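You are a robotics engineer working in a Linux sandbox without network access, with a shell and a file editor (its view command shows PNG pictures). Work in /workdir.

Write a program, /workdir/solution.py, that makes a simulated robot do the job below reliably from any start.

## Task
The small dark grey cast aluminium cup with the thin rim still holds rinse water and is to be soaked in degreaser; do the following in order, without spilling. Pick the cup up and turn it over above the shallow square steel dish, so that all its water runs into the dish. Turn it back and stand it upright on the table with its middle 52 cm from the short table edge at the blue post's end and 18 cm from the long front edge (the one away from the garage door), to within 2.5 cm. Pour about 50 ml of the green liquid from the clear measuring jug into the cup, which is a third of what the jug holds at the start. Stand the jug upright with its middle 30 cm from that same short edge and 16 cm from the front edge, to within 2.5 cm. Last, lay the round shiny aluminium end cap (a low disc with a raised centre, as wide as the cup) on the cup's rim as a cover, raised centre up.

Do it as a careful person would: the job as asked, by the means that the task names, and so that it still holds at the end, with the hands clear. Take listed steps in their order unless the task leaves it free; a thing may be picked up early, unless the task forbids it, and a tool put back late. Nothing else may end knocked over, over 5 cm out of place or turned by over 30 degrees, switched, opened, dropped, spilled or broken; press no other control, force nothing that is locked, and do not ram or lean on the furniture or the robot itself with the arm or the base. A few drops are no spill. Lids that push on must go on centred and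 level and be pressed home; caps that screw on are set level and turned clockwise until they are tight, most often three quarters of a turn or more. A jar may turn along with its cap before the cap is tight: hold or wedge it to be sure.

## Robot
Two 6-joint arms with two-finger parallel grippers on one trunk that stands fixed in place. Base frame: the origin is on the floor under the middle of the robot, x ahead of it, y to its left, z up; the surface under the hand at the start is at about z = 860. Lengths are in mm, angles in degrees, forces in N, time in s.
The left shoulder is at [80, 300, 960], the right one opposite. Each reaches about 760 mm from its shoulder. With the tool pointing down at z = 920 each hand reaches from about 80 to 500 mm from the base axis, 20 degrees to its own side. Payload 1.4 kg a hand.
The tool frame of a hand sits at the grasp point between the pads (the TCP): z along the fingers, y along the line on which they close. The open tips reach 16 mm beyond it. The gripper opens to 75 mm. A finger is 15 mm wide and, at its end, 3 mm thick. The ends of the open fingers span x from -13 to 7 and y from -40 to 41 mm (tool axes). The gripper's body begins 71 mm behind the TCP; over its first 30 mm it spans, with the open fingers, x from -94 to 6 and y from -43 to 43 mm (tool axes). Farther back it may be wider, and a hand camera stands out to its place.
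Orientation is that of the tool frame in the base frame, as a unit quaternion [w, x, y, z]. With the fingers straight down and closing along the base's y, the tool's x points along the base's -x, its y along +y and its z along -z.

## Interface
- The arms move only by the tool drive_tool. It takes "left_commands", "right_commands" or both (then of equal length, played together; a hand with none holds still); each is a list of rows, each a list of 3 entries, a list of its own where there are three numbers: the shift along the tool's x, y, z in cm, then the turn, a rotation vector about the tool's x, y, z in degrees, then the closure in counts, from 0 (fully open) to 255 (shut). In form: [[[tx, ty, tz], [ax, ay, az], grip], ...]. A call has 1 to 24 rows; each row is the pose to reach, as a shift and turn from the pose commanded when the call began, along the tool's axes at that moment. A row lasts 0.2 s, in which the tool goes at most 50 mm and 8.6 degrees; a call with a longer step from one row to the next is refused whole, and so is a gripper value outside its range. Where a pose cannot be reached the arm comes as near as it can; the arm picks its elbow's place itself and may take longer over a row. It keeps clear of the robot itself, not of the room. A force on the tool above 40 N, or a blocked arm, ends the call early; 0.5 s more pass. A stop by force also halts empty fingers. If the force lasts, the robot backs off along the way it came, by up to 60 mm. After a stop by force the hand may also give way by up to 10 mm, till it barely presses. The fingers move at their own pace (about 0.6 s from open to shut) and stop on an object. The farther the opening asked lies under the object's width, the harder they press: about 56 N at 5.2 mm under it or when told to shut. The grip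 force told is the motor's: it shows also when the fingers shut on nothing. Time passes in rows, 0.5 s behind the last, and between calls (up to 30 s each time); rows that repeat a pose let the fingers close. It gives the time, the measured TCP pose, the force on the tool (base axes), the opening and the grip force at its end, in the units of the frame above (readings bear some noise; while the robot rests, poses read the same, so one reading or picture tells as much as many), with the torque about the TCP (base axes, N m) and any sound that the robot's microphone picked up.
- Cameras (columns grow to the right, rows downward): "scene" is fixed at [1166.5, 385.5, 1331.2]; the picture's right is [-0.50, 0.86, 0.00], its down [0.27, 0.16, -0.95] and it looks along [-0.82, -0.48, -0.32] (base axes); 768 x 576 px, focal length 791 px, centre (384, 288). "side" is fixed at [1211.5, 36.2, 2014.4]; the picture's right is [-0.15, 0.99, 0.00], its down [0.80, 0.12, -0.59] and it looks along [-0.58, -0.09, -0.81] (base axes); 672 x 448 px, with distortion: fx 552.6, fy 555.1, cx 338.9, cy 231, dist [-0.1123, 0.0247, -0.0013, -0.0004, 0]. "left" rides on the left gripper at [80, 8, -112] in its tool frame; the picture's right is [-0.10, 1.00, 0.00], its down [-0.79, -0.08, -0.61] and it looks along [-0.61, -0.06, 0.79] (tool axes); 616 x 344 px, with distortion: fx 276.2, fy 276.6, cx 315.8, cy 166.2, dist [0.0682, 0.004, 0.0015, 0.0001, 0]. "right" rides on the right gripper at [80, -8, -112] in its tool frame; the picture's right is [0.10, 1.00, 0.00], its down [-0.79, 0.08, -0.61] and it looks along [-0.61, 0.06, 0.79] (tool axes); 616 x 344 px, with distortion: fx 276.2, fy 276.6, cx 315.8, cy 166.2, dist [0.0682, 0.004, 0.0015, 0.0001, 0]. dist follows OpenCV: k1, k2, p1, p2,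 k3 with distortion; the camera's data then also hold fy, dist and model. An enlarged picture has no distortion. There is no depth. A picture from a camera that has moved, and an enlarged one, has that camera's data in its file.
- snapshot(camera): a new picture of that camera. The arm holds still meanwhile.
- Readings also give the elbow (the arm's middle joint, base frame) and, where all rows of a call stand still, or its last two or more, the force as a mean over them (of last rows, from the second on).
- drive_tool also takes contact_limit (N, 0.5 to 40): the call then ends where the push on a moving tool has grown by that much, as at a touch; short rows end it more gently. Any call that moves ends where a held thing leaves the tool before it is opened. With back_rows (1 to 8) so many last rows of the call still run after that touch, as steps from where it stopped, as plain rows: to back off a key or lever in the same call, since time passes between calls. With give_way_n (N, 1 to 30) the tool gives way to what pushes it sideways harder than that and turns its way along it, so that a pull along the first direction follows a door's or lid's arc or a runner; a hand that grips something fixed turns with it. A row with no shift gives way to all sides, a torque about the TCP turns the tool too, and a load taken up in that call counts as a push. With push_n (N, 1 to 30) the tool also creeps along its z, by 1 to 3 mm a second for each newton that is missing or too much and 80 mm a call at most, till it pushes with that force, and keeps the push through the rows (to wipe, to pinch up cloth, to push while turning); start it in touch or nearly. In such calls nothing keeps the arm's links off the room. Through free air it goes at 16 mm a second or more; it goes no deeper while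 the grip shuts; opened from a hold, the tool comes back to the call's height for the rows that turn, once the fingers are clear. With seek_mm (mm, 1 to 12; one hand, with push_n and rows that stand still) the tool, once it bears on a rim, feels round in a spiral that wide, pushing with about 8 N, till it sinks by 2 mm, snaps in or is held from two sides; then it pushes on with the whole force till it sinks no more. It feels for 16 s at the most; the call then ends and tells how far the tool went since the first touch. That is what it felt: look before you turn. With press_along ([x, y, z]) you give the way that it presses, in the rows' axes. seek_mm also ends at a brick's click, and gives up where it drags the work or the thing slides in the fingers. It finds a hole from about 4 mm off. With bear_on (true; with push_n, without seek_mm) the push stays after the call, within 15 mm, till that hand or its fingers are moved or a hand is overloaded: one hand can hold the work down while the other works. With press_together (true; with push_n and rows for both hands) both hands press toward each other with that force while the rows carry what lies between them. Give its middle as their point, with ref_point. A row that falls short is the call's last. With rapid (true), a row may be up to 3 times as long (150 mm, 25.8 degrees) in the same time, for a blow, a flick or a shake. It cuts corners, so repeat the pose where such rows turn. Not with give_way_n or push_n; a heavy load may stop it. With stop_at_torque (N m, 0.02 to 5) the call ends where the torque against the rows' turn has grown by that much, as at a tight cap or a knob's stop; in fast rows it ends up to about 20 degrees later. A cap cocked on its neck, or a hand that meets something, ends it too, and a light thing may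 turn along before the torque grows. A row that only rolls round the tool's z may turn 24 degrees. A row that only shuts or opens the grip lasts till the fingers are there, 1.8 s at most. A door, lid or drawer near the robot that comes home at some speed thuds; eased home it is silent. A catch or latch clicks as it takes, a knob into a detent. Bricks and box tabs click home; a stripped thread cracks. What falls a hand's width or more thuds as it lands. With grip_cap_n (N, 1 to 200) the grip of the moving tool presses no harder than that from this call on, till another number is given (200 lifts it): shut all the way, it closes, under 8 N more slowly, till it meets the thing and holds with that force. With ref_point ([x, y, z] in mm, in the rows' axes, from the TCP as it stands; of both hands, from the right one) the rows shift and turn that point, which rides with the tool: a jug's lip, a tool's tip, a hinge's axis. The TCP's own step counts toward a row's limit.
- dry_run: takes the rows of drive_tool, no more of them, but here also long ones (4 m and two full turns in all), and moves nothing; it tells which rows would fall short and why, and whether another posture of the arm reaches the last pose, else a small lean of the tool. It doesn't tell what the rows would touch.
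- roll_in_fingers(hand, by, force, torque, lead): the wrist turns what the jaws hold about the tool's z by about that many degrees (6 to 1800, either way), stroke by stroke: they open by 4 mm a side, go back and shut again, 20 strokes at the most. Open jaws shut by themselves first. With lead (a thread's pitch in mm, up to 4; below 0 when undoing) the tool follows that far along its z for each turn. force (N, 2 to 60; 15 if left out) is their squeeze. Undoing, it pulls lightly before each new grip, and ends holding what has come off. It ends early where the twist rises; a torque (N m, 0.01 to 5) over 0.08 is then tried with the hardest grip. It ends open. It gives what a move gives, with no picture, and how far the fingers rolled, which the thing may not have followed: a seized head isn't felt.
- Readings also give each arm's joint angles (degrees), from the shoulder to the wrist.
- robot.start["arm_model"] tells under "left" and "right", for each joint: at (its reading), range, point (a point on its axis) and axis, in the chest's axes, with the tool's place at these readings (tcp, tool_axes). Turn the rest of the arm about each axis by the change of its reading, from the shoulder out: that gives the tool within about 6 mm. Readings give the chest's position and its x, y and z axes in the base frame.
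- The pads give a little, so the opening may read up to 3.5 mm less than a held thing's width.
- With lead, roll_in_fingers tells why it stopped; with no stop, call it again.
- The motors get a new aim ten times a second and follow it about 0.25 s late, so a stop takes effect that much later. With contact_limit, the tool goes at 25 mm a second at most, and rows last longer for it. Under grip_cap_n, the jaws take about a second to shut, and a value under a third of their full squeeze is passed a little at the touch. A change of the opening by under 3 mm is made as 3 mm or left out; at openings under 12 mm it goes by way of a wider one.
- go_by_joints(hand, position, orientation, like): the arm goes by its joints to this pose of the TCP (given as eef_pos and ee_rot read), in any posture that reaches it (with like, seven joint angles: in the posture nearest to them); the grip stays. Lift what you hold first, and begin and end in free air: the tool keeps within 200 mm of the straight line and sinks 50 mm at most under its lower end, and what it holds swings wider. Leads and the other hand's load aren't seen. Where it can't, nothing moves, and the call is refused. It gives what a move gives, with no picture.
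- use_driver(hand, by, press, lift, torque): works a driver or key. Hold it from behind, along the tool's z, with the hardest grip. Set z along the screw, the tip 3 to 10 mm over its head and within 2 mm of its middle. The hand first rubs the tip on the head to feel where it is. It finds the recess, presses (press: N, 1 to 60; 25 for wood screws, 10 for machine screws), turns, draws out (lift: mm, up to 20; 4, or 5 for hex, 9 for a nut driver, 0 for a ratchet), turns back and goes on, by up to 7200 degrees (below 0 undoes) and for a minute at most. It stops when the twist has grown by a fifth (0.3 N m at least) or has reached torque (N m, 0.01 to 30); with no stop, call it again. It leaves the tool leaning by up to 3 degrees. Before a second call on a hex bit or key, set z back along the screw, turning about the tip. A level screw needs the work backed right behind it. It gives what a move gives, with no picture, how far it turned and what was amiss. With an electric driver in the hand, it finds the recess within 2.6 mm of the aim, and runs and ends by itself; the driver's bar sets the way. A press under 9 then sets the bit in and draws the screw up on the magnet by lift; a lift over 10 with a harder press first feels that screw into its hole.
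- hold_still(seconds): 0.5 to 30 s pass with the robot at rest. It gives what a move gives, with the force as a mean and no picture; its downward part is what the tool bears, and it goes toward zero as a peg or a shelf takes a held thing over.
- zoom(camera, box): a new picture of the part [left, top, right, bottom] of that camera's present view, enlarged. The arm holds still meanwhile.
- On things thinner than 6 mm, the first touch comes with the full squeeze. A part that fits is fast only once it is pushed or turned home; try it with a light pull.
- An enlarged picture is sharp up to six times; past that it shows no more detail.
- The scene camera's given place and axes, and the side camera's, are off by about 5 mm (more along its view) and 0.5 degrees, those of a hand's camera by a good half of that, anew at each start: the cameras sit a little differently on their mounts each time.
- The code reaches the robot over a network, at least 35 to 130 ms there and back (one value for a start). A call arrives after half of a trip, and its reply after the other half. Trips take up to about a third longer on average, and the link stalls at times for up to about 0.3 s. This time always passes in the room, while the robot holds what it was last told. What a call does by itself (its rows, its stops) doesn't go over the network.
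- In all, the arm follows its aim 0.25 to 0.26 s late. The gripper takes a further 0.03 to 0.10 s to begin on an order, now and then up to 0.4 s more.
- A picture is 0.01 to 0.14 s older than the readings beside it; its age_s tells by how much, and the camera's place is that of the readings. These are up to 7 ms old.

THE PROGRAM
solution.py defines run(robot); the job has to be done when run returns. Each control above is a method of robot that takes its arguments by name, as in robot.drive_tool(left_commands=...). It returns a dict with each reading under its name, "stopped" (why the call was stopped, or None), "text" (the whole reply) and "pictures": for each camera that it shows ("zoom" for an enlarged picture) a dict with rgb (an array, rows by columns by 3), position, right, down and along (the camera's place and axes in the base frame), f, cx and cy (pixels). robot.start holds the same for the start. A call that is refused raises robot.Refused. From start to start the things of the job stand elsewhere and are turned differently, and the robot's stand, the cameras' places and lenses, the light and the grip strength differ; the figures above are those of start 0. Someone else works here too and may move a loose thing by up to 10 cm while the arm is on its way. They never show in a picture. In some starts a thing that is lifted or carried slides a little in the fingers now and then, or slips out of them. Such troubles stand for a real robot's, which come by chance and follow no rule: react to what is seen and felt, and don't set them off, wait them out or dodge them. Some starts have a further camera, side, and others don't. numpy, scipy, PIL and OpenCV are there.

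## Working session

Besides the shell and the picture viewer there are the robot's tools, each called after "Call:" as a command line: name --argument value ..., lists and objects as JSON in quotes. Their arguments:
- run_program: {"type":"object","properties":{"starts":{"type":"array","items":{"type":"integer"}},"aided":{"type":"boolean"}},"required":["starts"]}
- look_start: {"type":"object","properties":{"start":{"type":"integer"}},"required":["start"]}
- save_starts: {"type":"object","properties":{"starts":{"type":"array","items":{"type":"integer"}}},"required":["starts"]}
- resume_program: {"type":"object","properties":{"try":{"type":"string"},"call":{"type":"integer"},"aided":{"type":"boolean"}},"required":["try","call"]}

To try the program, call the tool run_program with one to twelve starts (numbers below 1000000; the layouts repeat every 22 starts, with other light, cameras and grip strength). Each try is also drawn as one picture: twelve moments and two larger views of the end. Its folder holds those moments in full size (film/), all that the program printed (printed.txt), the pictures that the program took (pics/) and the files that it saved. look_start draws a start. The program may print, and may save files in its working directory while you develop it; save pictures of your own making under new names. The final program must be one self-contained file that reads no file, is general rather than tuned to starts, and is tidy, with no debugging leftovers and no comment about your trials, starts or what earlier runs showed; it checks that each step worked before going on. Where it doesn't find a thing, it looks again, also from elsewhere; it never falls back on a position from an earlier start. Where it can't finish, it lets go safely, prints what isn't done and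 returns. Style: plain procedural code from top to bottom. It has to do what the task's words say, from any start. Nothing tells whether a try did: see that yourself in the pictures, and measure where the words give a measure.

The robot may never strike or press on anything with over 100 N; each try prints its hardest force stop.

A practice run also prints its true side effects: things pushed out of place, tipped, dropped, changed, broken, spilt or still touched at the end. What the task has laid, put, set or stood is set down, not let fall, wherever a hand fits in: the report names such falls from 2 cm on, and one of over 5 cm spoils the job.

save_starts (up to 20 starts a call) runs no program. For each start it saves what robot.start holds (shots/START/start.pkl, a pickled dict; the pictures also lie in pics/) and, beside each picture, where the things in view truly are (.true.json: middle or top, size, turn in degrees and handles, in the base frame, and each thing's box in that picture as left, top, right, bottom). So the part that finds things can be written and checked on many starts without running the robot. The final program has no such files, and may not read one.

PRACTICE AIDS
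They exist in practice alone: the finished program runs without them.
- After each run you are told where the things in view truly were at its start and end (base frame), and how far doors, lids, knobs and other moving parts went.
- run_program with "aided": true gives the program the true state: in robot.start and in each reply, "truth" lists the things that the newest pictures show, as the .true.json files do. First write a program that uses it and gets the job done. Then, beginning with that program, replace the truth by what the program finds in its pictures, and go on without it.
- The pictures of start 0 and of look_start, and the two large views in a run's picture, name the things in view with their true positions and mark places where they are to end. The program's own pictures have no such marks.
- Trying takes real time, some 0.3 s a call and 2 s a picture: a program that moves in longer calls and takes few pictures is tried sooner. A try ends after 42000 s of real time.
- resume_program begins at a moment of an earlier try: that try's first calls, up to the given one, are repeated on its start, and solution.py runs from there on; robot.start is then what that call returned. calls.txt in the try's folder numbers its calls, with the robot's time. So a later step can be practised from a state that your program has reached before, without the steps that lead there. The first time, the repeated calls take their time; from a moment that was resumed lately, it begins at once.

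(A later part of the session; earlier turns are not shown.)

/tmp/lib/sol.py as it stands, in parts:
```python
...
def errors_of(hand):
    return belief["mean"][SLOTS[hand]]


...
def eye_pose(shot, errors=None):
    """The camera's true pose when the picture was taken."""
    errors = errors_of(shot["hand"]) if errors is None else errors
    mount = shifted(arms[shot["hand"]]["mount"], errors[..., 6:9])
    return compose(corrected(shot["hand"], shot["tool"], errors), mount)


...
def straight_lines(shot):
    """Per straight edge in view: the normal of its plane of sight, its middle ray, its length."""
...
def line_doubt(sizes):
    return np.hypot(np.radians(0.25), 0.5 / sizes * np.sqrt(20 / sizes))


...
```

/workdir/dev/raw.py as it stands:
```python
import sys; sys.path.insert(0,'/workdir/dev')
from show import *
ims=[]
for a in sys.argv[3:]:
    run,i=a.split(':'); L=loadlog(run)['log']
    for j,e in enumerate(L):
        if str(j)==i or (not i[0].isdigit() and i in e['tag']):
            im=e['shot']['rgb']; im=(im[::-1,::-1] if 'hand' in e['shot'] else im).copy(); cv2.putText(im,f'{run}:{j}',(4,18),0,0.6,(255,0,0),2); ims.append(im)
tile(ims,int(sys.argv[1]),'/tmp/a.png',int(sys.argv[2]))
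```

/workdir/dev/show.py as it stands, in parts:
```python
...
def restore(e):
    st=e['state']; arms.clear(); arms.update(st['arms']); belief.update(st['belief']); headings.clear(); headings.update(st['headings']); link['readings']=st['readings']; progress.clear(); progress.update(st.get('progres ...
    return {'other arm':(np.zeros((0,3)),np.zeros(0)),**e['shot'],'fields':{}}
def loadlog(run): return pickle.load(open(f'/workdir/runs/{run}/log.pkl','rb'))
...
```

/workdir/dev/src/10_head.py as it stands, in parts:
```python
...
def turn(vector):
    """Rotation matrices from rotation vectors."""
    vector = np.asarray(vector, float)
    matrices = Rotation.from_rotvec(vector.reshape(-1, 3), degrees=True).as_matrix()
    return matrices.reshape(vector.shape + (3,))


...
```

Call:
run_program --starts '[6,12,16,14,3,9]' --aided true

```text
start 6: the program ran to its end; ended at 689 s after 438 calls; force stops 0; side effects: none; picture: runs/016_start6/film.png
truly, at the start (base frame, mm): cast filter bowl middle [577.0, -20.0, 888.0], turned 37.0 degrees; square weighing dish middle [542.0, -175.0, 866.0], turned 97.0 degrees; table front strip top [575.0, -220.0, 860.0], turned -90.0 degrees; measuring jug middle [680.0, 357.0, 932.0], turned -90.0 degrees; round bearing end cap middle [690.0, -50.0, 868.0], turned -90.0 degrees; set-screw shaft collar middle [750.0, -430.0, 867.0], turned -90.0 degrees; steel spur gear middle [775.0, -355.0, 874.0], turned -90.0 degrees; tin with rust-guard oil middle [765.0, -545.0, 882.0], turned -90.0 degrees
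truly, at the end (base frame, mm): cast filter bowl middle [620.0, 49.0, 888.0], turned 35.0 degrees; square weighing dish middle [542.0, -175.0, 866.0], turned 97.0 degrees; table front strip top [575.0, -220.0, 860.0], turned -90.0 degrees; measuring jug middle [697.0, 349.0, 932.0], turned -79.0 degrees; round bearing end cap middle [690.0, -50.0, 868.0], turned -90.0 degrees
truly, parts that move: bearing inner ring turns from 0 (shut) to 360 (open) degrees: 0 at the start, 0 to 0 on the way, 0 at the end; long puller jaw turns from -4 (shut) to 45 (open) degrees: -0 at the start, -0 to -0 on the way, -0 at the end; short puller jaw turns from -4 (shut) to 45 (open) degrees: -0 at the start, -0 to -0 on the way, -0 at the end; puller forcing screw turns from 0 (shut) to 6912 (open) degrees: 1440 at the start, 1440 to 1440 on the way, 1440 at the end
Trouble: the jug cannot be brought over the cup.
Trouble: the jug cannot be brought over the cup.
Trouble: the jug cannot be brought over the cup.
Trouble: the jug has not come up well with the fingers.
Not done: pouring the degreaser, standing the jug at its place, covering the cup.

start 12: the program ran to its end; ended at 684 s after 427 calls; force stops 0; side effects: none; picture: runs/016_start12/film.png
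truly, at the start (base frame, mm): cast filter bowl middle [580.0, -12.0, 888.0], turned 36.0 degrees; square weighing dish middle [630.0, -197.0, 866.0], turned 0.0 degrees; table front strip top [575.0, -220.0, 860.0], turned -90.0 degrees; measuring jug middle [683.0, 256.0, 932.0], turned -90.0 degrees; round bearing end cap middle [690.0, -50.0, 868.0], turned -90.0 degrees; set-screw shaft collar middle [750.0, -430.0, 867.0], turned -90.0 degrees; steel spur gear middle [775.0, -355.0, 874.0], turned -90.0 degrees; tin with rust-guard oil middle [765.0, -545.0, 882.0], turned -90.0 degrees
truly, at the end (base frame, mm): cast filter bowl middle [627.0, 46.0, 888.0], turned 33.0 degrees; square weighing dish middle [630.0, -197.0, 866.0], turned 0.0 degrees; table front strip top [575.0, -220.0, 860.0], turned -90.0 degrees; measuring jug middle [701.0, 216.0, 932.0], turned -77.0 degrees; round bearing end cap middle [690.0, -50.0, 868.0], turned -90.0 degrees
truly, parts that move: bearing inner ring turns from 0 (shut) to 360 (open) degrees: 0 at the start, 0 to 0 on the way, 0 at the end; grease gun nozzle slides from 0 (shut) to 14 (open) mm: -0 at the start, -0 to -0 on the way, -0 at the end; long puller jaw turns from -4 (shut) to 45 (open) degrees: -0 at the start, -0 to -0 on the way, -0 at the end; short puller jaw turns from -4 (shut) to 45 (open) degrees: -0 at the start, -0 to -0 on the way, -0 at the end
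Trouble: the jug cannot be brought over the cup.
Trouble: the jug cannot be brought over the cup.
Trouble: the jug cannot be brought over the cup.
Trouble: the jug cannot be brought over the cup.
Not done: pouring the degreaser, standing the jug at its place, covering the cup.

start 16: the program ran to its end; ended at 684 s after 422 calls; force stops 0; side effects: none; picture: runs/016_start16/film.png
truly, at the start (base frame, mm): cast filter bowl middle [580.0, -137.0, 888.0], turned -56.0 degrees; square weighing dish middle [561.0, -284.0, 866.0], turned -143.0 degrees; table front strip top [625.0, -270.0, 860.0], turned -90.0 degrees; measuring jug middle [647.0, 309.0, 932.0], turned -90.0 degrees; round bearing end cap middle [703.0, -187.0, 868.0], turned 160.0 degrees; steel spur gear middle [825.0, -405.0, 874.0], turned -90.0 degrees
truly, at the end (base frame, mm): cast filter bowl middle [676.0, 8.0, 888.0], turned -55.0 degrees; square weighing dish middle [561.0, -284.0, 866.0], turned -143.0 degrees; table front strip top [625.0, -270.0, 860.0], turned -90.0 degrees; measuring jug middle [667.0, 302.0, 932.0], turned -78.0 degrees; round bearing end cap middle [703.0, -187.0, 868.0], turned 160.0 degrees
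truly, parts that move: bearing inner ring turns from 0 (shut) to 360 (open) degrees: 0 at the start, 0 to 0 on the way, 0 at the end; short puller jaw turns from -4 (shut) to 45 (open) degrees: -0 at the start, -0 to -0 on the way, -0 at the end; long puller jaw turns from -4 (shut) to 45 (open) degrees: -0 at the start, -0 to -0 on the way, -0 at the end
Trouble: the jug cannot be brought over the cup.
Trouble: the jug cannot be brought over the cup.
Trouble: the jug cannot be brought over the cup.
Trouble: the jug cannot be brought over the cup.
Not done: pouring the degreaser, standing the jug at its place, covering the cup.

start 14: the program ran to its end; ended at 643 s after 417 calls; force stops 0; side effects: none; picture: runs/016_start14/film.png
truly, at the start (base frame, mm): cast filter bowl middle [527.0, 61.0, 888.0], turned 14.0 degrees; square weighing dish middle [505.0, -149.0, 866.0], turned -121.0 degrees; table front strip top [575.0, -220.0, 860.0], turned -90.0 degrees; measuring jug middle [561.0, 255.0, 932.0], turned -90.0 degrees; round bearing end cap middle [690.0, -50.0, 868.0], turned -90.0 degrees; set-screw shaft collar middle [750.0, -430.0, 867.0], turned -90.0 degrees; steel spur gear middle [775.0, -355.0, 874.0], turned -90.0 degrees; tin with rust-guard oil middle [765.0, -545.0, 882.0], turned -90.0 degrees
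truly, at the end (base frame, mm): cast filter bowl middle [622.0, 53.0, 888.0], turned 13.0 degrees; square weighing dish middle [505.0, -149.0, 866.0], turned -121.0 degrees; table front strip top [575.0, -220.0, 860.0], turned -90.0 degrees; measuring jug middle [590.0, 246.0, 932.0], turned -75.0 degrees; round bearing end cap middle [690.0, -50.0, 868.0], turned -90.0 degrees
truly, parts that move: bearing inner ring turns from 0 (shut) to 360 (open) degrees: 0 at the start, 0 to 0 on the way, 0 at the end; long puller jaw turns from -4 (shut) to 45 (open) degrees: -0 at the start, -0 to -0 on the way, -0 at the end
Trouble: the jug cannot be brought over the cup.
Trouble: the jug cannot be brought over the cup.
Trouble: the jug cannot be brought over the cup.
Trouble: the jug cannot be brought over the cup.
Not done: pouring the degreaser, standing the jug at its place, covering the cup.

start 3: the program ran to its end; ended at 677 s after 464 calls; force stops 0; side effects: none; picture: runs/016_start3/film.png
truly, at the start (base frame, mm): cast filter bowl middle [558.0, 13.0, 888.0], turned -92.0 degrees; square weighing dish middle [458.0, -187.0, 866.0], turned -40.0 degrees; table front strip top [475.0, -270.0, 860.0], turned -90.0 degrees; measuring jug middle [488.0, 287.0, 932.0], turned -90.0 degrees; round bearing end cap middle [590.0, -100.0, 868.0], turned -90.0 degrees; steel spur gear middle [675.0, -405.0, 874.0], turned -90.0 degrees; set-screw shaft collar middle [650.0, -480.0, 867.0], turned -90.0 degrees; dark v-belt sheave middle [754.0, 302.0, 872.0], turned -90.0 degrees
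truly, at the end (base frame, mm): cast filter bowl middle [525.0, -2.0, 888.0], turned -72.0 degrees; square weighing dish middle [458.0, -187.0, 866.0], turned -40.0 degrees; table front strip top [475.0, -270.0, 860.0], turned -90.0 degrees; measuring jug middle [524.0, 260.0, 932.0], turned -73.0 degrees; round bearing end cap middle [590.0, -100.0, 868.0], turned -90.0 degrees; set-screw shaft collar middle [650.0, -480.0, 867.0], turned -90.0 degrees
truly, parts that move: bearing inner ring turns from 0 (shut) to 360 (open) degrees: 0 at the start, 0 to 0 on the way, 0 at the end; short puller jaw turns from -4 (shut) to 45 (open) degrees: -0 at the start, -0 to -0 on the way, -0 at the end; long puller jaw turns from -4 (shut) to 45 (open) degrees: -0 at the start, -0 to -0 on the way, -0 at the end
Trouble: the right arm stopped: stopped in row 2 (right hand): the held thing left the tool; the commanded pose is now the measured one.
Trouble: the jug cannot be brought over the cup.
Trouble: the jug cannot be brought over the cup.
Trouble: the jug cannot be brought over the cup.
Trouble: the jug cannot be brought over the cup.
Not done: pouring the degreaser, standing the jug at its place, covering the cup.

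start 9: the program ran to its end; ended at 684 s after 425 calls; force stops 0; side effects: spilled 4 ml or g; something was spilt; picture: runs/016_start9/film.png
truly, at the start (base frame, mm): cast filter bowl middle [549.0, -31.0, 888.0], turned -72.0 degrees; square weighing dish middle [567.0, -396.0, 866.0], turned -175.0 degrees; table front strip top [525.0, -320.0, 860.0], turned -90.0 degrees; measuring jug middle [593.0, 151.0, 932.0], turned -90.0 degrees; round bearing end cap middle [640.0, -150.0, 868.0], turned -90.0 degrees; steel spur gear middle [725.0, -455.0, 874.0], turned -90.0 degrees; set-screw shaft collar middle [700.0, -530.0, 867.0], turned -90.0 degrees; dark v-belt sheave middle [804.0, 252.0, 872.0], turned -90.0 degrees; split coupling cover middle [810.0, 376.0, 892.0], turned -90.0 degrees
truly, at the end (base frame, mm): cast filter bowl middle [592.0, -56.0, 888.0], turned -89.0 degrees; square weighing dish middle [567.0, -396.0, 866.0], turned -175.0 degrees; table front strip top [525.0, -320.0, 860.0], turned -90.0 degrees; measuring jug middle [476.0, -143.0, 932.0], turned -162.0 degrees; round bearing end cap middle [640.0, -150.0, 868.0], turned -90.0 degrees
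truly, parts that move: bearing inner ring turns from 0 (shut) to 360 (open) degrees: 0 at the start, 0 to 0 on the way, 0 at the end; grease gun nozzle slides from 0 (shut) to 14 (open) mm: -0 at the start, -0 to -0 on the way, -0 at the end; long puller jaw turns from -4 (shut) to 45 (open) degrees: -0 at the start, -0 to -0 on the way, -0 at the end; short puller jaw turns from -4 (shut) to 45 (open) degrees: -0 at the start, -0 to -0 on the way, -0 at the end
Trouble: the jug cannot be brought over the cup.
Trouble: the jug cannot be brought over the cup.
Trouble: the jug cannot be brought over the cup.
Trouble: the cup is not where it was.
Not done: pouring the degreaser, standing the jug at its place, covering the cup.
```

```bash
cd /workdir/runs; grep -v -E 'fit [0-9]* (finger|dish|cap)|corner|SEARCH' 016_start9/dev.txt | cut -c1-170 | sed -n '4,26p'; echo ...; tail -n 22 016_start9/dev.txt | cut -c1-170; echo; grep -v -E 'corner' 016_start3/dev.txt | cut -c1-170 | sed -n '12,44p'; tail -n 9 016_start6/dev.txt | cut -c1-170
```

```text
[31 43.8] DONE survey
[31 43.8] PICK cup
[37 49.6]  fit 17 cup at [550.1, -24.4, 869.6] moved [-18.9, 3.0, 9.6] [0.0, 0.0, 0.0] q 0.53 seen 1.00
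[42 53.6]  fit 19 cup at [543.9, -22.9, 860.6] moved [-8.6, 0.2, 0.6] [0.0, 0.0, 0.0] q 0.59 seen 1.00
[45 55.6]  fit 21 cup at [547.1, -21.9, 857.1] moved [-0.5, 1.6, -2.9] [0.0, 0.0, 0.0] q 0.71 seen 0.82
[47 57.3]  fit 22 cup at [552.0, -22.0, 861.5] moved [5.6, 1.8, 9.9] [3.0, -4.6, 0.0] q 0.72 seen 0.54
[48 57.3]  fit 23 cup at [548.9, -24.8, 858.9] moved [2.4, -1.0, -0.7] [0.0, -2.0, 0.0] q 0.68 seen 0.55
[48 57.3]  fit 23 cup at [552.0, -21.6, 861.3] moved [0.0, 0.4, -0.2] [-0.2, 0.4, 0.0] q 0.66 seen 0.54
[52 61.9]  fit 24 cup at [548.2, -27.7, 878.3] moved [0.6, -0.2, 8.3] [0.2, -0.9, 0.0] q 0.70 seen 0.55
[53 61.9]  fit 25 cup at [547.5, -27.9, 878.0] moved [-0.1, -0.3, -0.0] [0.1, -0.2, 0.0] q 0.71 seen 0.55
[53 61.9]  fit 25 cup at [547.5, -27.9, 878.0] moved [-0.7, -0.1, -0.3] [-0.1, 0.6, -0.0] q 0.71 seen 0.55
[53 61.9] picked right err [-0.1, -0.1, -0.6] F [3.6, 1.8, -1.9] open 61.20 cup at [547.5, -27.9, 878.0] tilt 2.02 true 1 cerr [-3.3, 5.7, 0.5]
[62 85.6]  fit 28 cup at [575.7, -377.7, 880.8] moved [-0.0, -0.5, 7.7] [-1.0, 0.5, 0.1] q 0.59 seen 0.54
[63 85.6]  fit 29 cup at [576.2, -378.0, 880.8] moved [0.2, -0.6, -0.4] [-1.3, -0.4, 0.0] q 0.66 seen 0.55
[63 85.6]  fit 29 cup at [576.2, -378.0, 880.9] moved [0.5, -0.3, 0.1] [-0.4, -0.9, -0.0] q 0.66 seen 0.55
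[66 94.7] tip 30 right err [-1.3, -1.4, -2.2] F [-2.0, 2.0, -3.6] open 61.20 cup at [585.8, -357.5, 903.0] tilt 29.55 true 28 cerr [11.0, 4.5, -8.0]
[76 131.0] tip 100 right err [-0.5, 0.0, -1.4] F [-4.8, 4.8, -0.8] open 61.20 cup at [585.5, -360.2, 947.5] tilt 99.72 true 96 cerr [1.7, 6.9, -8.2]
[79 137.1] tip 125.0 right err [0.3, -1.0, -3.2] F [0.9, -0.7, -0.1] open 61.20 cup at [580.4, -381.7, 995.2] tilt 125.52 true 122 cerr [-6.2, 6.9, -6.8]
[91 162.8] tip 0 right err [0.6, 1.7, 2.1] F [-3.7, -0.5, -1.4] open 61.20 cup at [581.5, -376.3, 889.1] tilt 0.64 true 10 cerr [12.2, 10.5, -9.4]
[94 171.8] DONE empty_cup
[102 187.4]  fit 30 cup at [575.6, -55.4, 882.9] moved [0.2, -2.7, 9.7] [-2.5, 3.2, 0.0] q 0.56 seen 0.54
[103 187.4]  fit 31 cup at [573.6, -52.0, 882.5] moved [-1.3, 1.0, 0.9] [-1.8, 3.3, 0.0] q 0.60 seen 0.54
[103 187.4]  fit 31 cup at [575.5, -55.5, 882.7] moved [-0.1, -0.1, -0.3] [-1.3, 0.9, 0.0] q 0.62 seen 0.55
...
[347 553.0]  fit 123 jug at [611.1, 128.4, 870.1] moved [-0.5, -1.6, 0.8] [-0.4, 0.7, -0.0] q 0.58 seen 0.38
[349 559.3] let go left err [0.4, -1.0, 0.5] F [1.4, -0.7, -0.3] open 9.60 jug at [610.2, 126.6, 857.6] tilt 0.09 true 0 cerr [1.4, 9.5, -2.9]
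[358 580.0]  fit 125 jug at [616.2, 109.5, 860.7] moved [6.0, -17.1, 0.7] [0.0, -0.0, 0.7] q 0.51 seen 0.78
[362 585.7]  fit 127 dish at [545.9, -382.2, 862.5] moved [-1.8, 1.9, 2.5] [-0.0, -0.0, 0.2] q 0.80 seen 1.00
[365 589.2]  fit 129 cup at [581.5, -49.5, 859.3] moved [2.2, 0.6, -0.7] [0.0, 0.0, 0.0] q 0.75 seen 1.00
[368 591.6]  fit 131 cap at [642.0, -144.1, 858.0] moved [0.4, 0.3, -2.0] [0.0, 0.0, 0.0] q 0.69 seen 1.00
[371 594.7]  fit 133 dish at [545.3, -384.3, 863.9] moved [-2.2, -0.3, 3.9] [0.0, 0.0, -0.0] q 0.80 seen 1.00
[374 598.2]  fit 135 cup at [580.1, -49.1, 858.6] moved [0.8, 1.2, -1.4] [0.0, 0.0, 0.0] q 0.75 seen 1.00
[377 600.5]  fit 137 cap at [641.3, -144.1, 858.4] moved [-0.1, 0.4, -1.6] [0.0, 0.0, 0.0] q 0.66 seen 1.00
[380 604.2]  fit 139 jug at [617.9, 110.7, 860.1] moved [1.4, 1.2, 0.1] [-0.0, 0.0, -0.1] q 0.49 seen 0.76
[381 607.7] DONE stand cup
[381 607.7] corner [5.3, -10.9] jug [ 9.  -6.4] dish [-19.7  12. ] cup [-12.7   5.6] cap [1.3 5.5]
[382 611.0] PICK jug
[389 619.7]  fit 141 jug at [614.7, 110.5, 861.4] moved [-3.0, -0.1, 1.4] [-0.0, 0.0, -0.2] q 0.49 seen 0.71
[393 623.0]  fit 143 jug at [614.5, 111.2, 859.2] moved [-0.7, 0.9, -0.8] [0.0, -0.0, 0.3] q 0.47 seen 0.67
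[407 645.2]  fit 144 jug at [611.5, 121.0, 873.7] moved [0.1, 13.7, 3.0] [0.1, 0.4, 3.7] q 0.44 seen 0.38
[408 645.2]  fit 145 jug at [608.5, 107.8, 879.2] moved [-2.9, 0.5, 0.5] [0.0, -0.1, 4.4] q 0.39 seen 0.40
[408 645.2]  fit 145 jug at [611.6, 119.4, 873.7] moved [0.1, -1.5, -0.0] [-1.4, -0.2, 0.5] q 0.54 seen 0.37
[408 645.2] picked left err [-1.0, 0.3, -1.9] F [2.4, -2.2, -5.4] open 9.60 jug at [611.6, 119.4, 873.7] tilt 2.65 true 3 cerr [1.3, 8.7, -1.3]
[415 664.3]  fit 147 cup at [577.0, -49.3, 861.4] moved [-2.3, 1.0, 1.4] [0.0, 0.0, 0.0] q -0.00 seen 1.00
[415 664.3] TROUBLE in dose the cup is not where it was
[417 669.1] let go left err [1.2, -1.7, 7.8] F [-0.8, 1.6, 0.5] open 9.60 jug at [504.6, -137.7, 866.7] tilt 1.62 true 2 cerr [15.4, -1.5, 5.8]

[31 39.7] DONE survey
[31 39.7] PICK cup
[38 46.5]  fit 17 cup at [559.1, 13.6, 861.5] moved [-0.7, -0.7, 1.5] [0.0, 0.0, 0.0] q 0.70 seen 1.00
[45 52.7]  fit 19 cup at [558.3, 12.2, 859.9] moved [-1.0, -1.9, -0.1] [0.0, 0.0, 0.0] q 0.69 seen 1.00
[49 55.6]  fit 21 cup at [558.6, 11.2, 859.4] moved [-0.2, -2.1, -0.6] [0.0, 0.0, 0.0] q 0.76 seen 0.84
[51 57.3]  fit 22 cup at [557.6, 11.8, 859.0] moved [-0.8, -0.6, 7.2] [-1.9, 3.3, -0.0] q 0.74 seen 0.54
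[52 57.3]  fit 23 cup at [557.5, 12.0, 859.9] moved [-0.8, -0.4, -0.0] [0.2, 1.3, -0.0] q 0.80 seen 0.52
[52 57.3]  fit 23 cup at [557.1, 11.6, 859.0] moved [-0.5, -0.1, -0.1] [0.2, 0.4, -0.0] q 0.78 seen 0.53
[56 61.9] stopped stopped in row 2 (right hand): the held thing left the tool; the commanded pose is now the measured one
[56 63.3] TROUBLE in pick_up the right arm stopped: stopped in row 2 (right hand): the held thing left the tool; the commanded pose is now the measured one
[56 63.3] TROUBLE in empty_cup the right arm stopped: stopped in row 2 (right hand): the held thing left the tool; the commanded pose is now the measured one
[56 63.3] RECOVER
[56 63.3] let go right err [0.0, 0.0, 0.0] F [-1.3, -0.4, -1.3] open 0.00 cup at [564.9, 18.0, 894.8] tilt 2.12 true 0 cerr [7.7, 4.0, 34.2]
[65 77.1]  fit 25 jug at [490.0, 301.1, 862.5] moved [-2.1, -2.6, 2.5] [-0.0, 0.0, 0.1] q 0.56 seen 0.89
[69 81.7]  fit 27 dish at [455.6, -189.9, 865.4] moved [0.6, -2.7, 5.4] [-0.0, -0.0, 0.2] q 0.80 seen 1.00
[72 84.8]  fit 29 cup at [554.6, 12.2, 863.6] moved [-10.3, -5.8, 3.6] [0.0, 0.0, 0.0] q 0.73 seen 1.00
[75 87.1]  fit 31 cap at [587.9, -103.0, 862.8] moved [-2.1, 1.0, 2.8] [0.0, 0.0, 0.0] q 0.71 seen 1.00
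[75 87.1] PICK cup
[81 92.9]  fit 33 cup at [558.1, 13.0, 860.1] moved [1.5, -0.3, 0.1] [0.0, 0.0, 0.0] q 0.72 seen 1.00
[88 99.0]  fit 35 cup at [557.8, 13.1, 859.2] moved [0.3, -0.0, -0.8] [0.0, 0.0, 0.0] q 0.69 seen 1.00
[93 103.0]  fit 37 cup at [557.3, 12.6, 859.5] moved [-0.3, -0.5, -0.5] [0.0, 0.0, 0.0] q 0.76 seen 0.87
[95 104.7]  fit 38 cup at [556.8, 12.6, 859.7] moved [-0.3, -0.2, 7.8] [0.6, 2.4, -0.0] q 0.75 seen 0.54
[96 104.7]  fit 39 cup at [556.8, 11.9, 859.7] moved [-0.3, -0.9, -0.2] [-0.3, 1.8, -0.0] q 0.75 seen 0.54
[96 104.7]  fit 39 cup at [556.4, 11.8, 859.5] moved [-0.5, -0.8, -0.2] [-1.1, 0.5, 0.1] q 0.75 seen 0.55
[100 109.2]  fit 40 cup at [556.3, 11.2, 880.0] moved [0.3, -0.3, 8.3] [-0.9, -1.4, 0.0] q 0.74 seen 0.54
[101 109.2]  fit 41 cup at [556.2, 10.9, 880.0] moved [0.2, -0.6, 0.3] [-0.7, -0.9, 0.0] q 0.78 seen 0.54
[101 109.2]  fit 41 cup at [556.2, 10.8, 880.1] moved [-0.1, -0.4, 0.1] [0.2, 0.2, -0.0] q 0.78 seen 0.54
[101 109.2] picked right err [0.2, 0.4, -0.7] F [0.8, 1.1, -2.9] open 62.20 cup at [556.2, 10.9, 880.0] tilt 1.81 true 1 cerr [-0.2, -1.5, 0.4]
[109 127.6]  fit 43 dish at [456.9, -185.3, 854.9] moved [1.3, 3.6, -5.1] [-0.0, -0.0, -2.9] q 0.44 seen 0.54
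[110 127.6]  fit 44 cup at [451.5, -156.1, 886.8] moved [0.3, 0.5, 8.3] [-1.9, -0.9, -0.0] q 0.65 seen 0.52
[111 127.6]  fit 45 cup at [451.6, -156.1, 886.2] moved [-0.1, 0.3, -0.0] [-1.4, -0.2, -0.0] q 0.66 seen 0.54
[111 127.6]  fit 45 cup at [451.6, -156.2, 886.3] moved [0.1, -0.0, -0.5] [1.1, 0.2, 0.0] q 0.66 seen 0.54
[114 137.1] tip 30 right err [0.4, -0.9, -0.3] F [3.9, 2.8, -0.6] open 62.20 cup at [446.4, -135.7, 904.9] tilt 29.36 true 29 cerr [-1.1, 1.1, -1.2]
[403 631.7] PICK jug
[408 637.4]  fit 141 jug at [695.5, 360.4, 859.7] moved [0.4, -3.4, -0.3] [0.0, -0.0, -0.7] q 0.46 seen 0.69
[413 641.4]  fit 143 jug at [694.1, 364.2, 860.7] moved [-1.0, 1.8, 0.7] [0.0, -0.0, 1.0] q 0.42 seen 0.66
[424 659.9]  fit 144 jug at [688.7, 358.5, 882.3] moved [-2.5, 0.1, 11.9] [-2.4, 2.0, 1.0] q 0.40 seen 0.25
[425 659.9]  fit 145 jug at [691.5, 361.4, 880.1] moved [0.3, 3.0, 1.6] [1.4, -1.8, 0.3] q 0.35 seen 0.26
[425 659.9]  fit 145 jug at [690.4, 361.0, 885.0] moved [1.7, 2.5, 2.7] [2.9, -2.1, 1.6] q 0.37 seen 0.24
[427 668.4] let go left err [-2.0, -1.1, 4.2] F [-13.0, 1.5, 0.4] open 9.50 jug at [693.3, 361.8, 861.2] tilt 0.03 true 1 cerr [-1.0, -3.1, -0.3]
[430 674.4] TROUBLE in pick_up the jug has not come up well with the fingers
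[430 674.4] TROUBLE in dose the jug has not come up well with the fingers
```

```bash
cd /workdir/runs; sed -n '1,13p' 016_start9/dev.txt | cut -c1-170;  grep -E 'fit [0-9]* (dish|cap)|corner' 016_start9/dev.txt | cut -c1-170 | sed -n 4,12p; cd ../dev; python show.py 016_start9 3 600 9 11 13 15 17 19 26 27 37
```

```text
[10 13.6]  fit 0 finger at [384.3, 296.0, 1108.8] moved [-1.7, -2.7, 1.9] [0.0, 0.0, 0.0] q 0.79 seen 1.00
[18 22.4]  fit 4 finger at [355.1, -135.3, 1100.7] moved [-0.2, -0.7, -0.3] [0.0, 0.0, 0.0] q 0.81 seen 1.00
[18 22.4] SEARCH jug
[21 26.1]  fit 9 jug at [606.4, 160.9, 862.6] moved [-14.4, 4.5, 2.6] [0.0, 0.0, 0.0] q 0.43 seen 0.94
[21 26.1]  fit 9 jug at [606.3, 160.8, 862.6] moved [-0.1, -0.1, 0.1] [0.0, 0.0, -0.2] q 0.43 seen 0.94
[22 29.7] SEARCH dish
[25 34.9]  fit 11 dish at [578.3, -413.7, 863.2] moved [-13.7, 4.6, 3.2] [0.0, -0.0, 2.3] q 0.69 seen 1.00
[25 34.9] SEARCH cup
[28 39.9]  fit 13 cup at [562.1, -31.3, 876.9] moved [-8.0, 9.2, 16.9] [0.0, 0.0, 0.0] q 0.58 seen 1.00
[28 39.9] SEARCH cap
[31 43.8]  fit 15 cap at [681.7, -157.4, 862.4] moved [22.5, 5.9, 2.4] [0.0, 0.0, 0.0] q 0.61 seen 1.00
[31 43.8] DONE survey
[31 43.8] corner [11.0, -6.8] jug [12.3 -5.2] dish [  8.7 -16.7] cup [20.   3.7] cap [43.1 -7. ]
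[61 85.6]  fit 27 dish at [571.8, -397.7, 864.9] moved [-0.9, 12.0, 4.9] [0.0, 0.0, 1.9] q 0.63 seen 0.60
[94 171.8] corner [9.1, -8.7] jug [11.7 -7.1] dish [  4.9 -11.1] cup [-16.7 364.8] cap [37.6 -4.4]
[118 209.2] corner [9.1, -8.7] jug [11.7 -7. ] dish [  5.2 -10.9] cup [-12.    5.7] cap [36.8 -3.9]
[121 211.6]  fit 37 dish at [554.8, -387.3, 857.6] moved [-17.4, 19.6, -2.4] [0.0, 0.0, 0.6] q 0.73 seen 1.00
[127 217.6]  fit 41 cap at [652.4, -142.7, 855.6] moved [-24.4, 11.2, -4.4] [0.0, 0.0, 0.0] q 0.65 seen 1.00
[131 224.4] corner [8.9, -9.1] jug [10.7 -6.6] dish [-14.  10.] cup [-11.1   6.8] cap [9.8 6.5]
[158 267.5]  fit 51 cap at [643.0, -143.9, 857.8] moved [-5.5, 0.1, -2.2] [0.0, 0.0, 0.0] q 0.67 seen 1.00
[161 270.6]  fit 53 dish at [545.2, -385.2, 864.8] moved [-6.7, -0.2, 4.8] [0.0, 0.0, -0.2] q 0.79 seen 1.00
[193 327.3]  fit 63 dish at [544.9, -382.9, 863.0] moved [-5.1, 2.5, 3.0] [-0.0, -0.0, -0.3] q 0.80 seen 1.00
```

View /tmp/a.png

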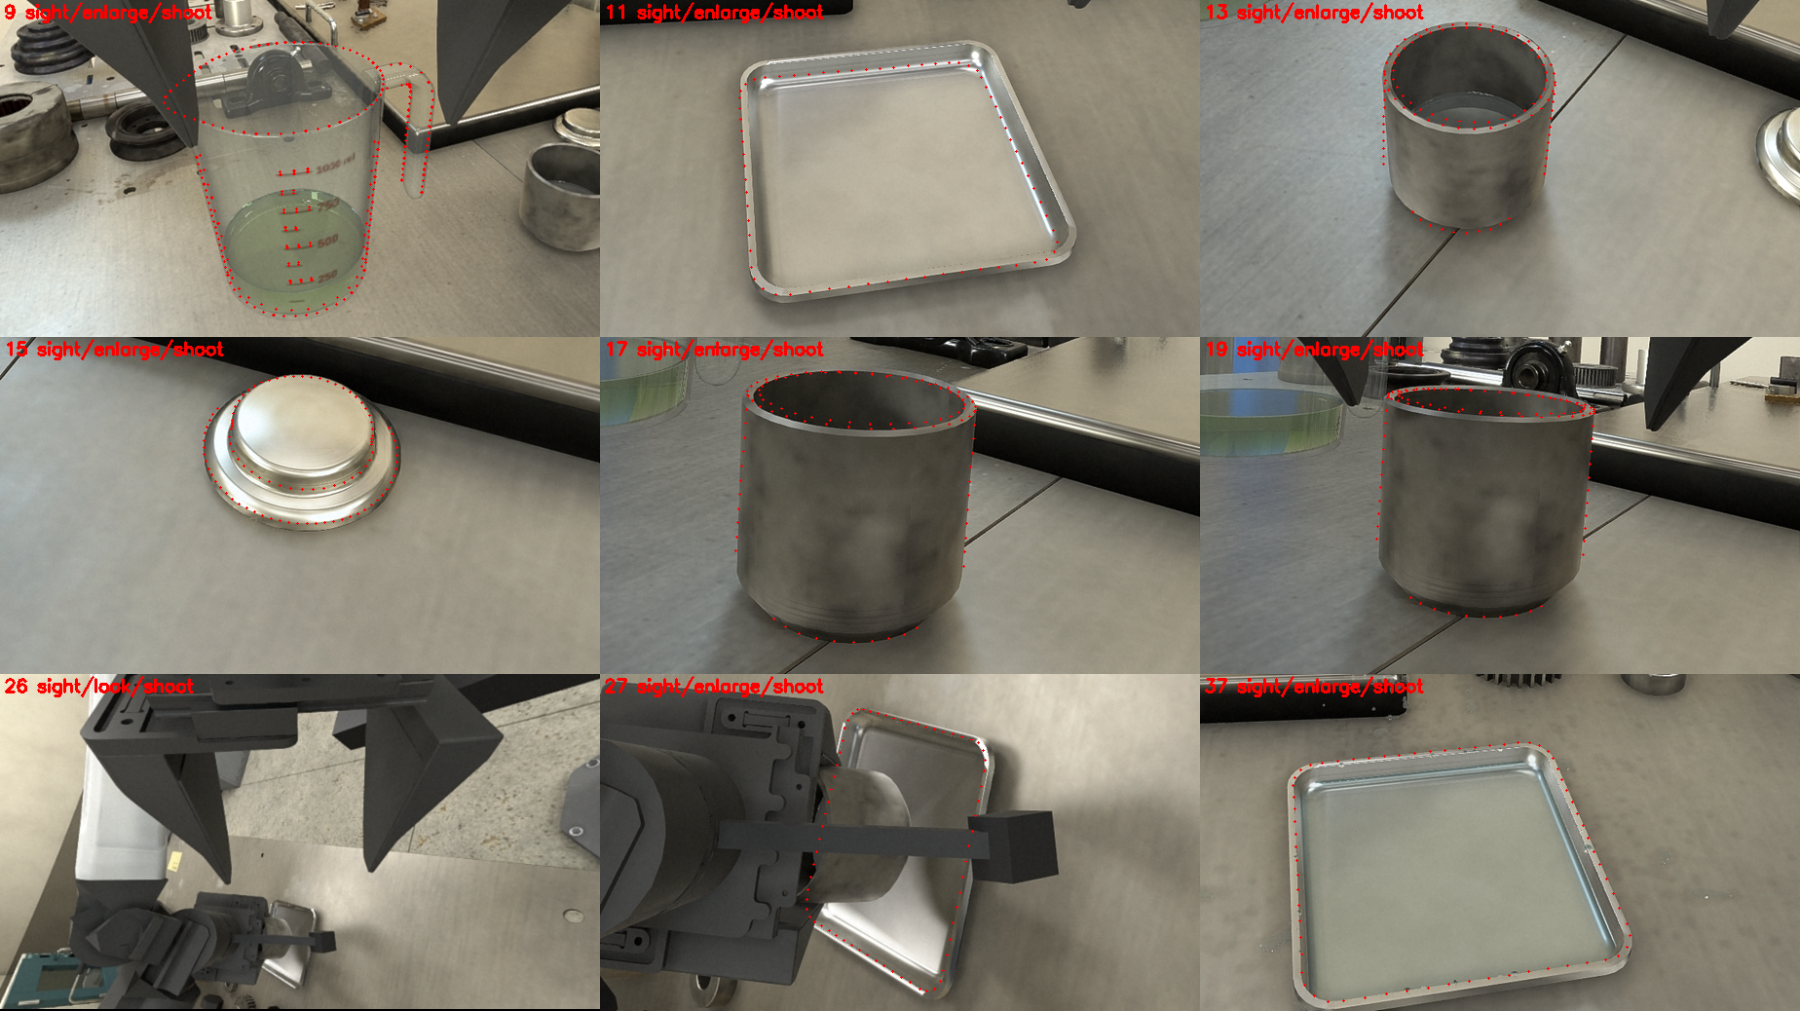

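```bash
cd /workdir/dev; cat > /tmp/q.py <<'E'
import sys; sys.path.insert(0,'/workdir/dev')
from show import *
run=sys.argv[1]; D=loadlog(run); L=D['log']
def best_swing(shot,errors=None):
    steps = np.arange(-10, 10.1, 0.5); swings = np.stack(np.meshgrid(steps, steps, steps), -1).reshape(-1, 3)
    normals,_,sizes=straight_lines(shot); R=eye_pose(shot,errors)[1]
    miss=np.abs(turn(swings)@R@normals.T).min(1); v=np.exp(-0.5*(miss/np.hypot(line_doubt(sizes),0.007))**2)@np.sqrt(sizes)
    return swings[v.argmax()],v.max().round(),v[len(v)//2].round(),len(sizes)
for i,e in enumerate(L[:44]):
    if e['box'] is None and e['shot']['hand']=='right':
        k=restore(L[i]); restore(L[i+1]); print(i,e['tag'][-18:],'raw',*best_swing(k,np.zeros(12)),'| now',*best_swing(k),'err',errors_of('right').round(1))
E
python /tmp/q.py 016_start9; python raw.py 4 450 016_start9:{4,5,6,7,10,12,14,16}
```

```text
4 survey/tour/shoot raw [-4.   9.5  2. ] 232.0 42.0 69 | now [-4.   9.5  2. ] 232.0 42.0 69 err [0. 0. 0. 0. 0. 0. 0. 0. 0. 0. 0. 0.]
5 survey/tour/shoot raw [ 1.5 10.  -1.5] 216.0 146.0 108 | now [ 1.5 10.  -1.5] 216.0 146.0 108 err [0. 0. 0. 0. 0. 0. 0. 0. 0. 0. 0. 0.]
6 survey/tour/shoot raw [-0.5 10.   2. ] 247.0 73.0 89 | now [-0.5 10.   2. ] 247.0 73.0 89 err [0. 0. 0. 0. 0. 0. 0. 0. 0. 0. 0. 0.]
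7 survey/tour/shoot raw [ 1.5 10.   2. ] 267.0 138.0 90 | now [3. 3. 2.] 270.0 186.0 90 err [ 0.3  0.5  0.7  6.1 -1.1  0.1 -0.3  0.5  0.  25.8  1.7 -1. ]
10 sight/look/shoot raw [ 3.5 10.   2.5] 327.0 71.0 123 | now [2.5 2.5 3. ] 329.0 234.0 123 err [ 0.5  0.5  0.7  6.3 -1.1  0.9 -0.3  0.5  0.  26.   0.2 -1.1]
12 sight/look/shoot raw [-4.  10.   2.5] 262.0 63.0 81 | now [0.5 3.5 2.5] 263.0 131.0 81 err [ 0.4  0.5  0.8  6.4 -1.1  0.4 -0.3  0.5  0.1 26.4  0.7 -2.1]
14 sight/look/shoot raw [-1.5 10.   2.5] 289.0 88.0 126 | now [1.5 3.5 2.5] 309.0 236.0 126 err [ 0.4  0.6  0.9  6.5 -1.1  0.1 -0.1  0.5  0.5 27.   0.9 -6. ]
16 sight/look/shoot raw [-5.   9.5  2.5] 327.0 91.0 113 | now [-0.5  2.5  3. ] 324.0 218.0 113 err [ 0.7  0.7  0.9  6.5 -1.   0.3 -0.1  0.5  0.5 27.  -0.3 -6.1]
18 sight/look/shoot raw [-5.5  9.5  3. ] 339.0 92.0 117 | now [-0.5  2.5  2.5] 342.0 247.0 117 err [  0.8   0.5   1.1   6.8  -0.9   0.2   0.3   0.5   0.4  28.6  -0.8 -10. ]
20 sight/look/shoot raw [-6.   9.5  3. ] 260.0 76.0 92 | now [-0.5  2.   2.5] 267.0 205.0 92 err [  0.8   0.3   1.2   7.5  -0.8   0.    0.3   0.5   0.4  29.6  -0.9 -10.8]
22 ck_seat/look/shoot raw [-5.5  9.5  3. ] 241.0 75.0 94 | now [-0.5  2.   2.5] 243.0 190.0 94 err [  0.7  -0.    1.3   7.8  -0.8  -0.    0.1   0.5   0.4  30.7  -0.9 -10.6]
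24 ck_seat/look/shoot raw [-6.   9.5  2.5] 276.0 72.0 101 | now [0. 2. 2.] 277.0 237.0 101 err [  0.8   0.    1.3   8.2  -0.9  -0.6   0.1   0.5   0.4  30.7  -0.9 -10.6]
28 ck_seat/look/shoot raw [ 1.5 10.   2. ] 313.0 86.0 139 | now [1.  0.5 0.5] 434.0 331.0 139 err [ -0.5   0.    1.4   8.9   1.5  -1.6   0.1   0.6   0.4  31.2   6.9 -10.6]
30 ck_seat/look/shoot raw [-5.  10.   2.5] 227.0 80.0 115 | now [0.  0.5 1. ] 228.0 213.0 115 err [ -0.3   0.1   1.4   9.1   1.6  -1.3   0.1   0.6   0.4  31.2   6.  -10.6]
32 ck_seat/look/shoot raw [-5. 10.  3.] 291.0 94.0 120 | now [0.  0.  0.5] 291.0 287.0 120 err [ -0.1   0.1   1.4   9.3   1.7  -1.2   0.1   0.6   0.4  31.2   5.3 -10.5]
34 sight/look/shoot raw [-4.  10.   2.5] 322.0 46.0 90 | now [0.5 0.  0.5] 318.0 317.0 90 err [ -0.    0.1   1.4   9.2   2.   -1.4   0.1   0.6   0.4  31.2   5.1 -10.5]
36 sight/look/shoot raw [ 3. 10.  2.] 387.0 122.0 160 | now [0. 0. 0.] 386.0 386.0 160 err [ -0.    0.1   1.4   9.1   1.9  -1.4   0.1   0.6   0.4  31.1   5.1 -10.4]
38 sight/look/shoot raw [-4.  10.   2.5] 297.0 71.0 91 | now [0. 0. 0.] 296.0 296.0 91 err [-0.   0.1  1.4  9.1  2.1 -1.4  0.2  0.6  0.3 30.9  5.2 -9.9]
40 sight/look/shoot raw [-3.  10.   2.5] 249.0 50.0 106 | now [0.  0.5 0. ] 277.0 273.0 106 err [-0.   0.1  1.4  9.3  2.2 -1.4  0.2  0.6  0.3 30.9  5.2 -9.7]
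```

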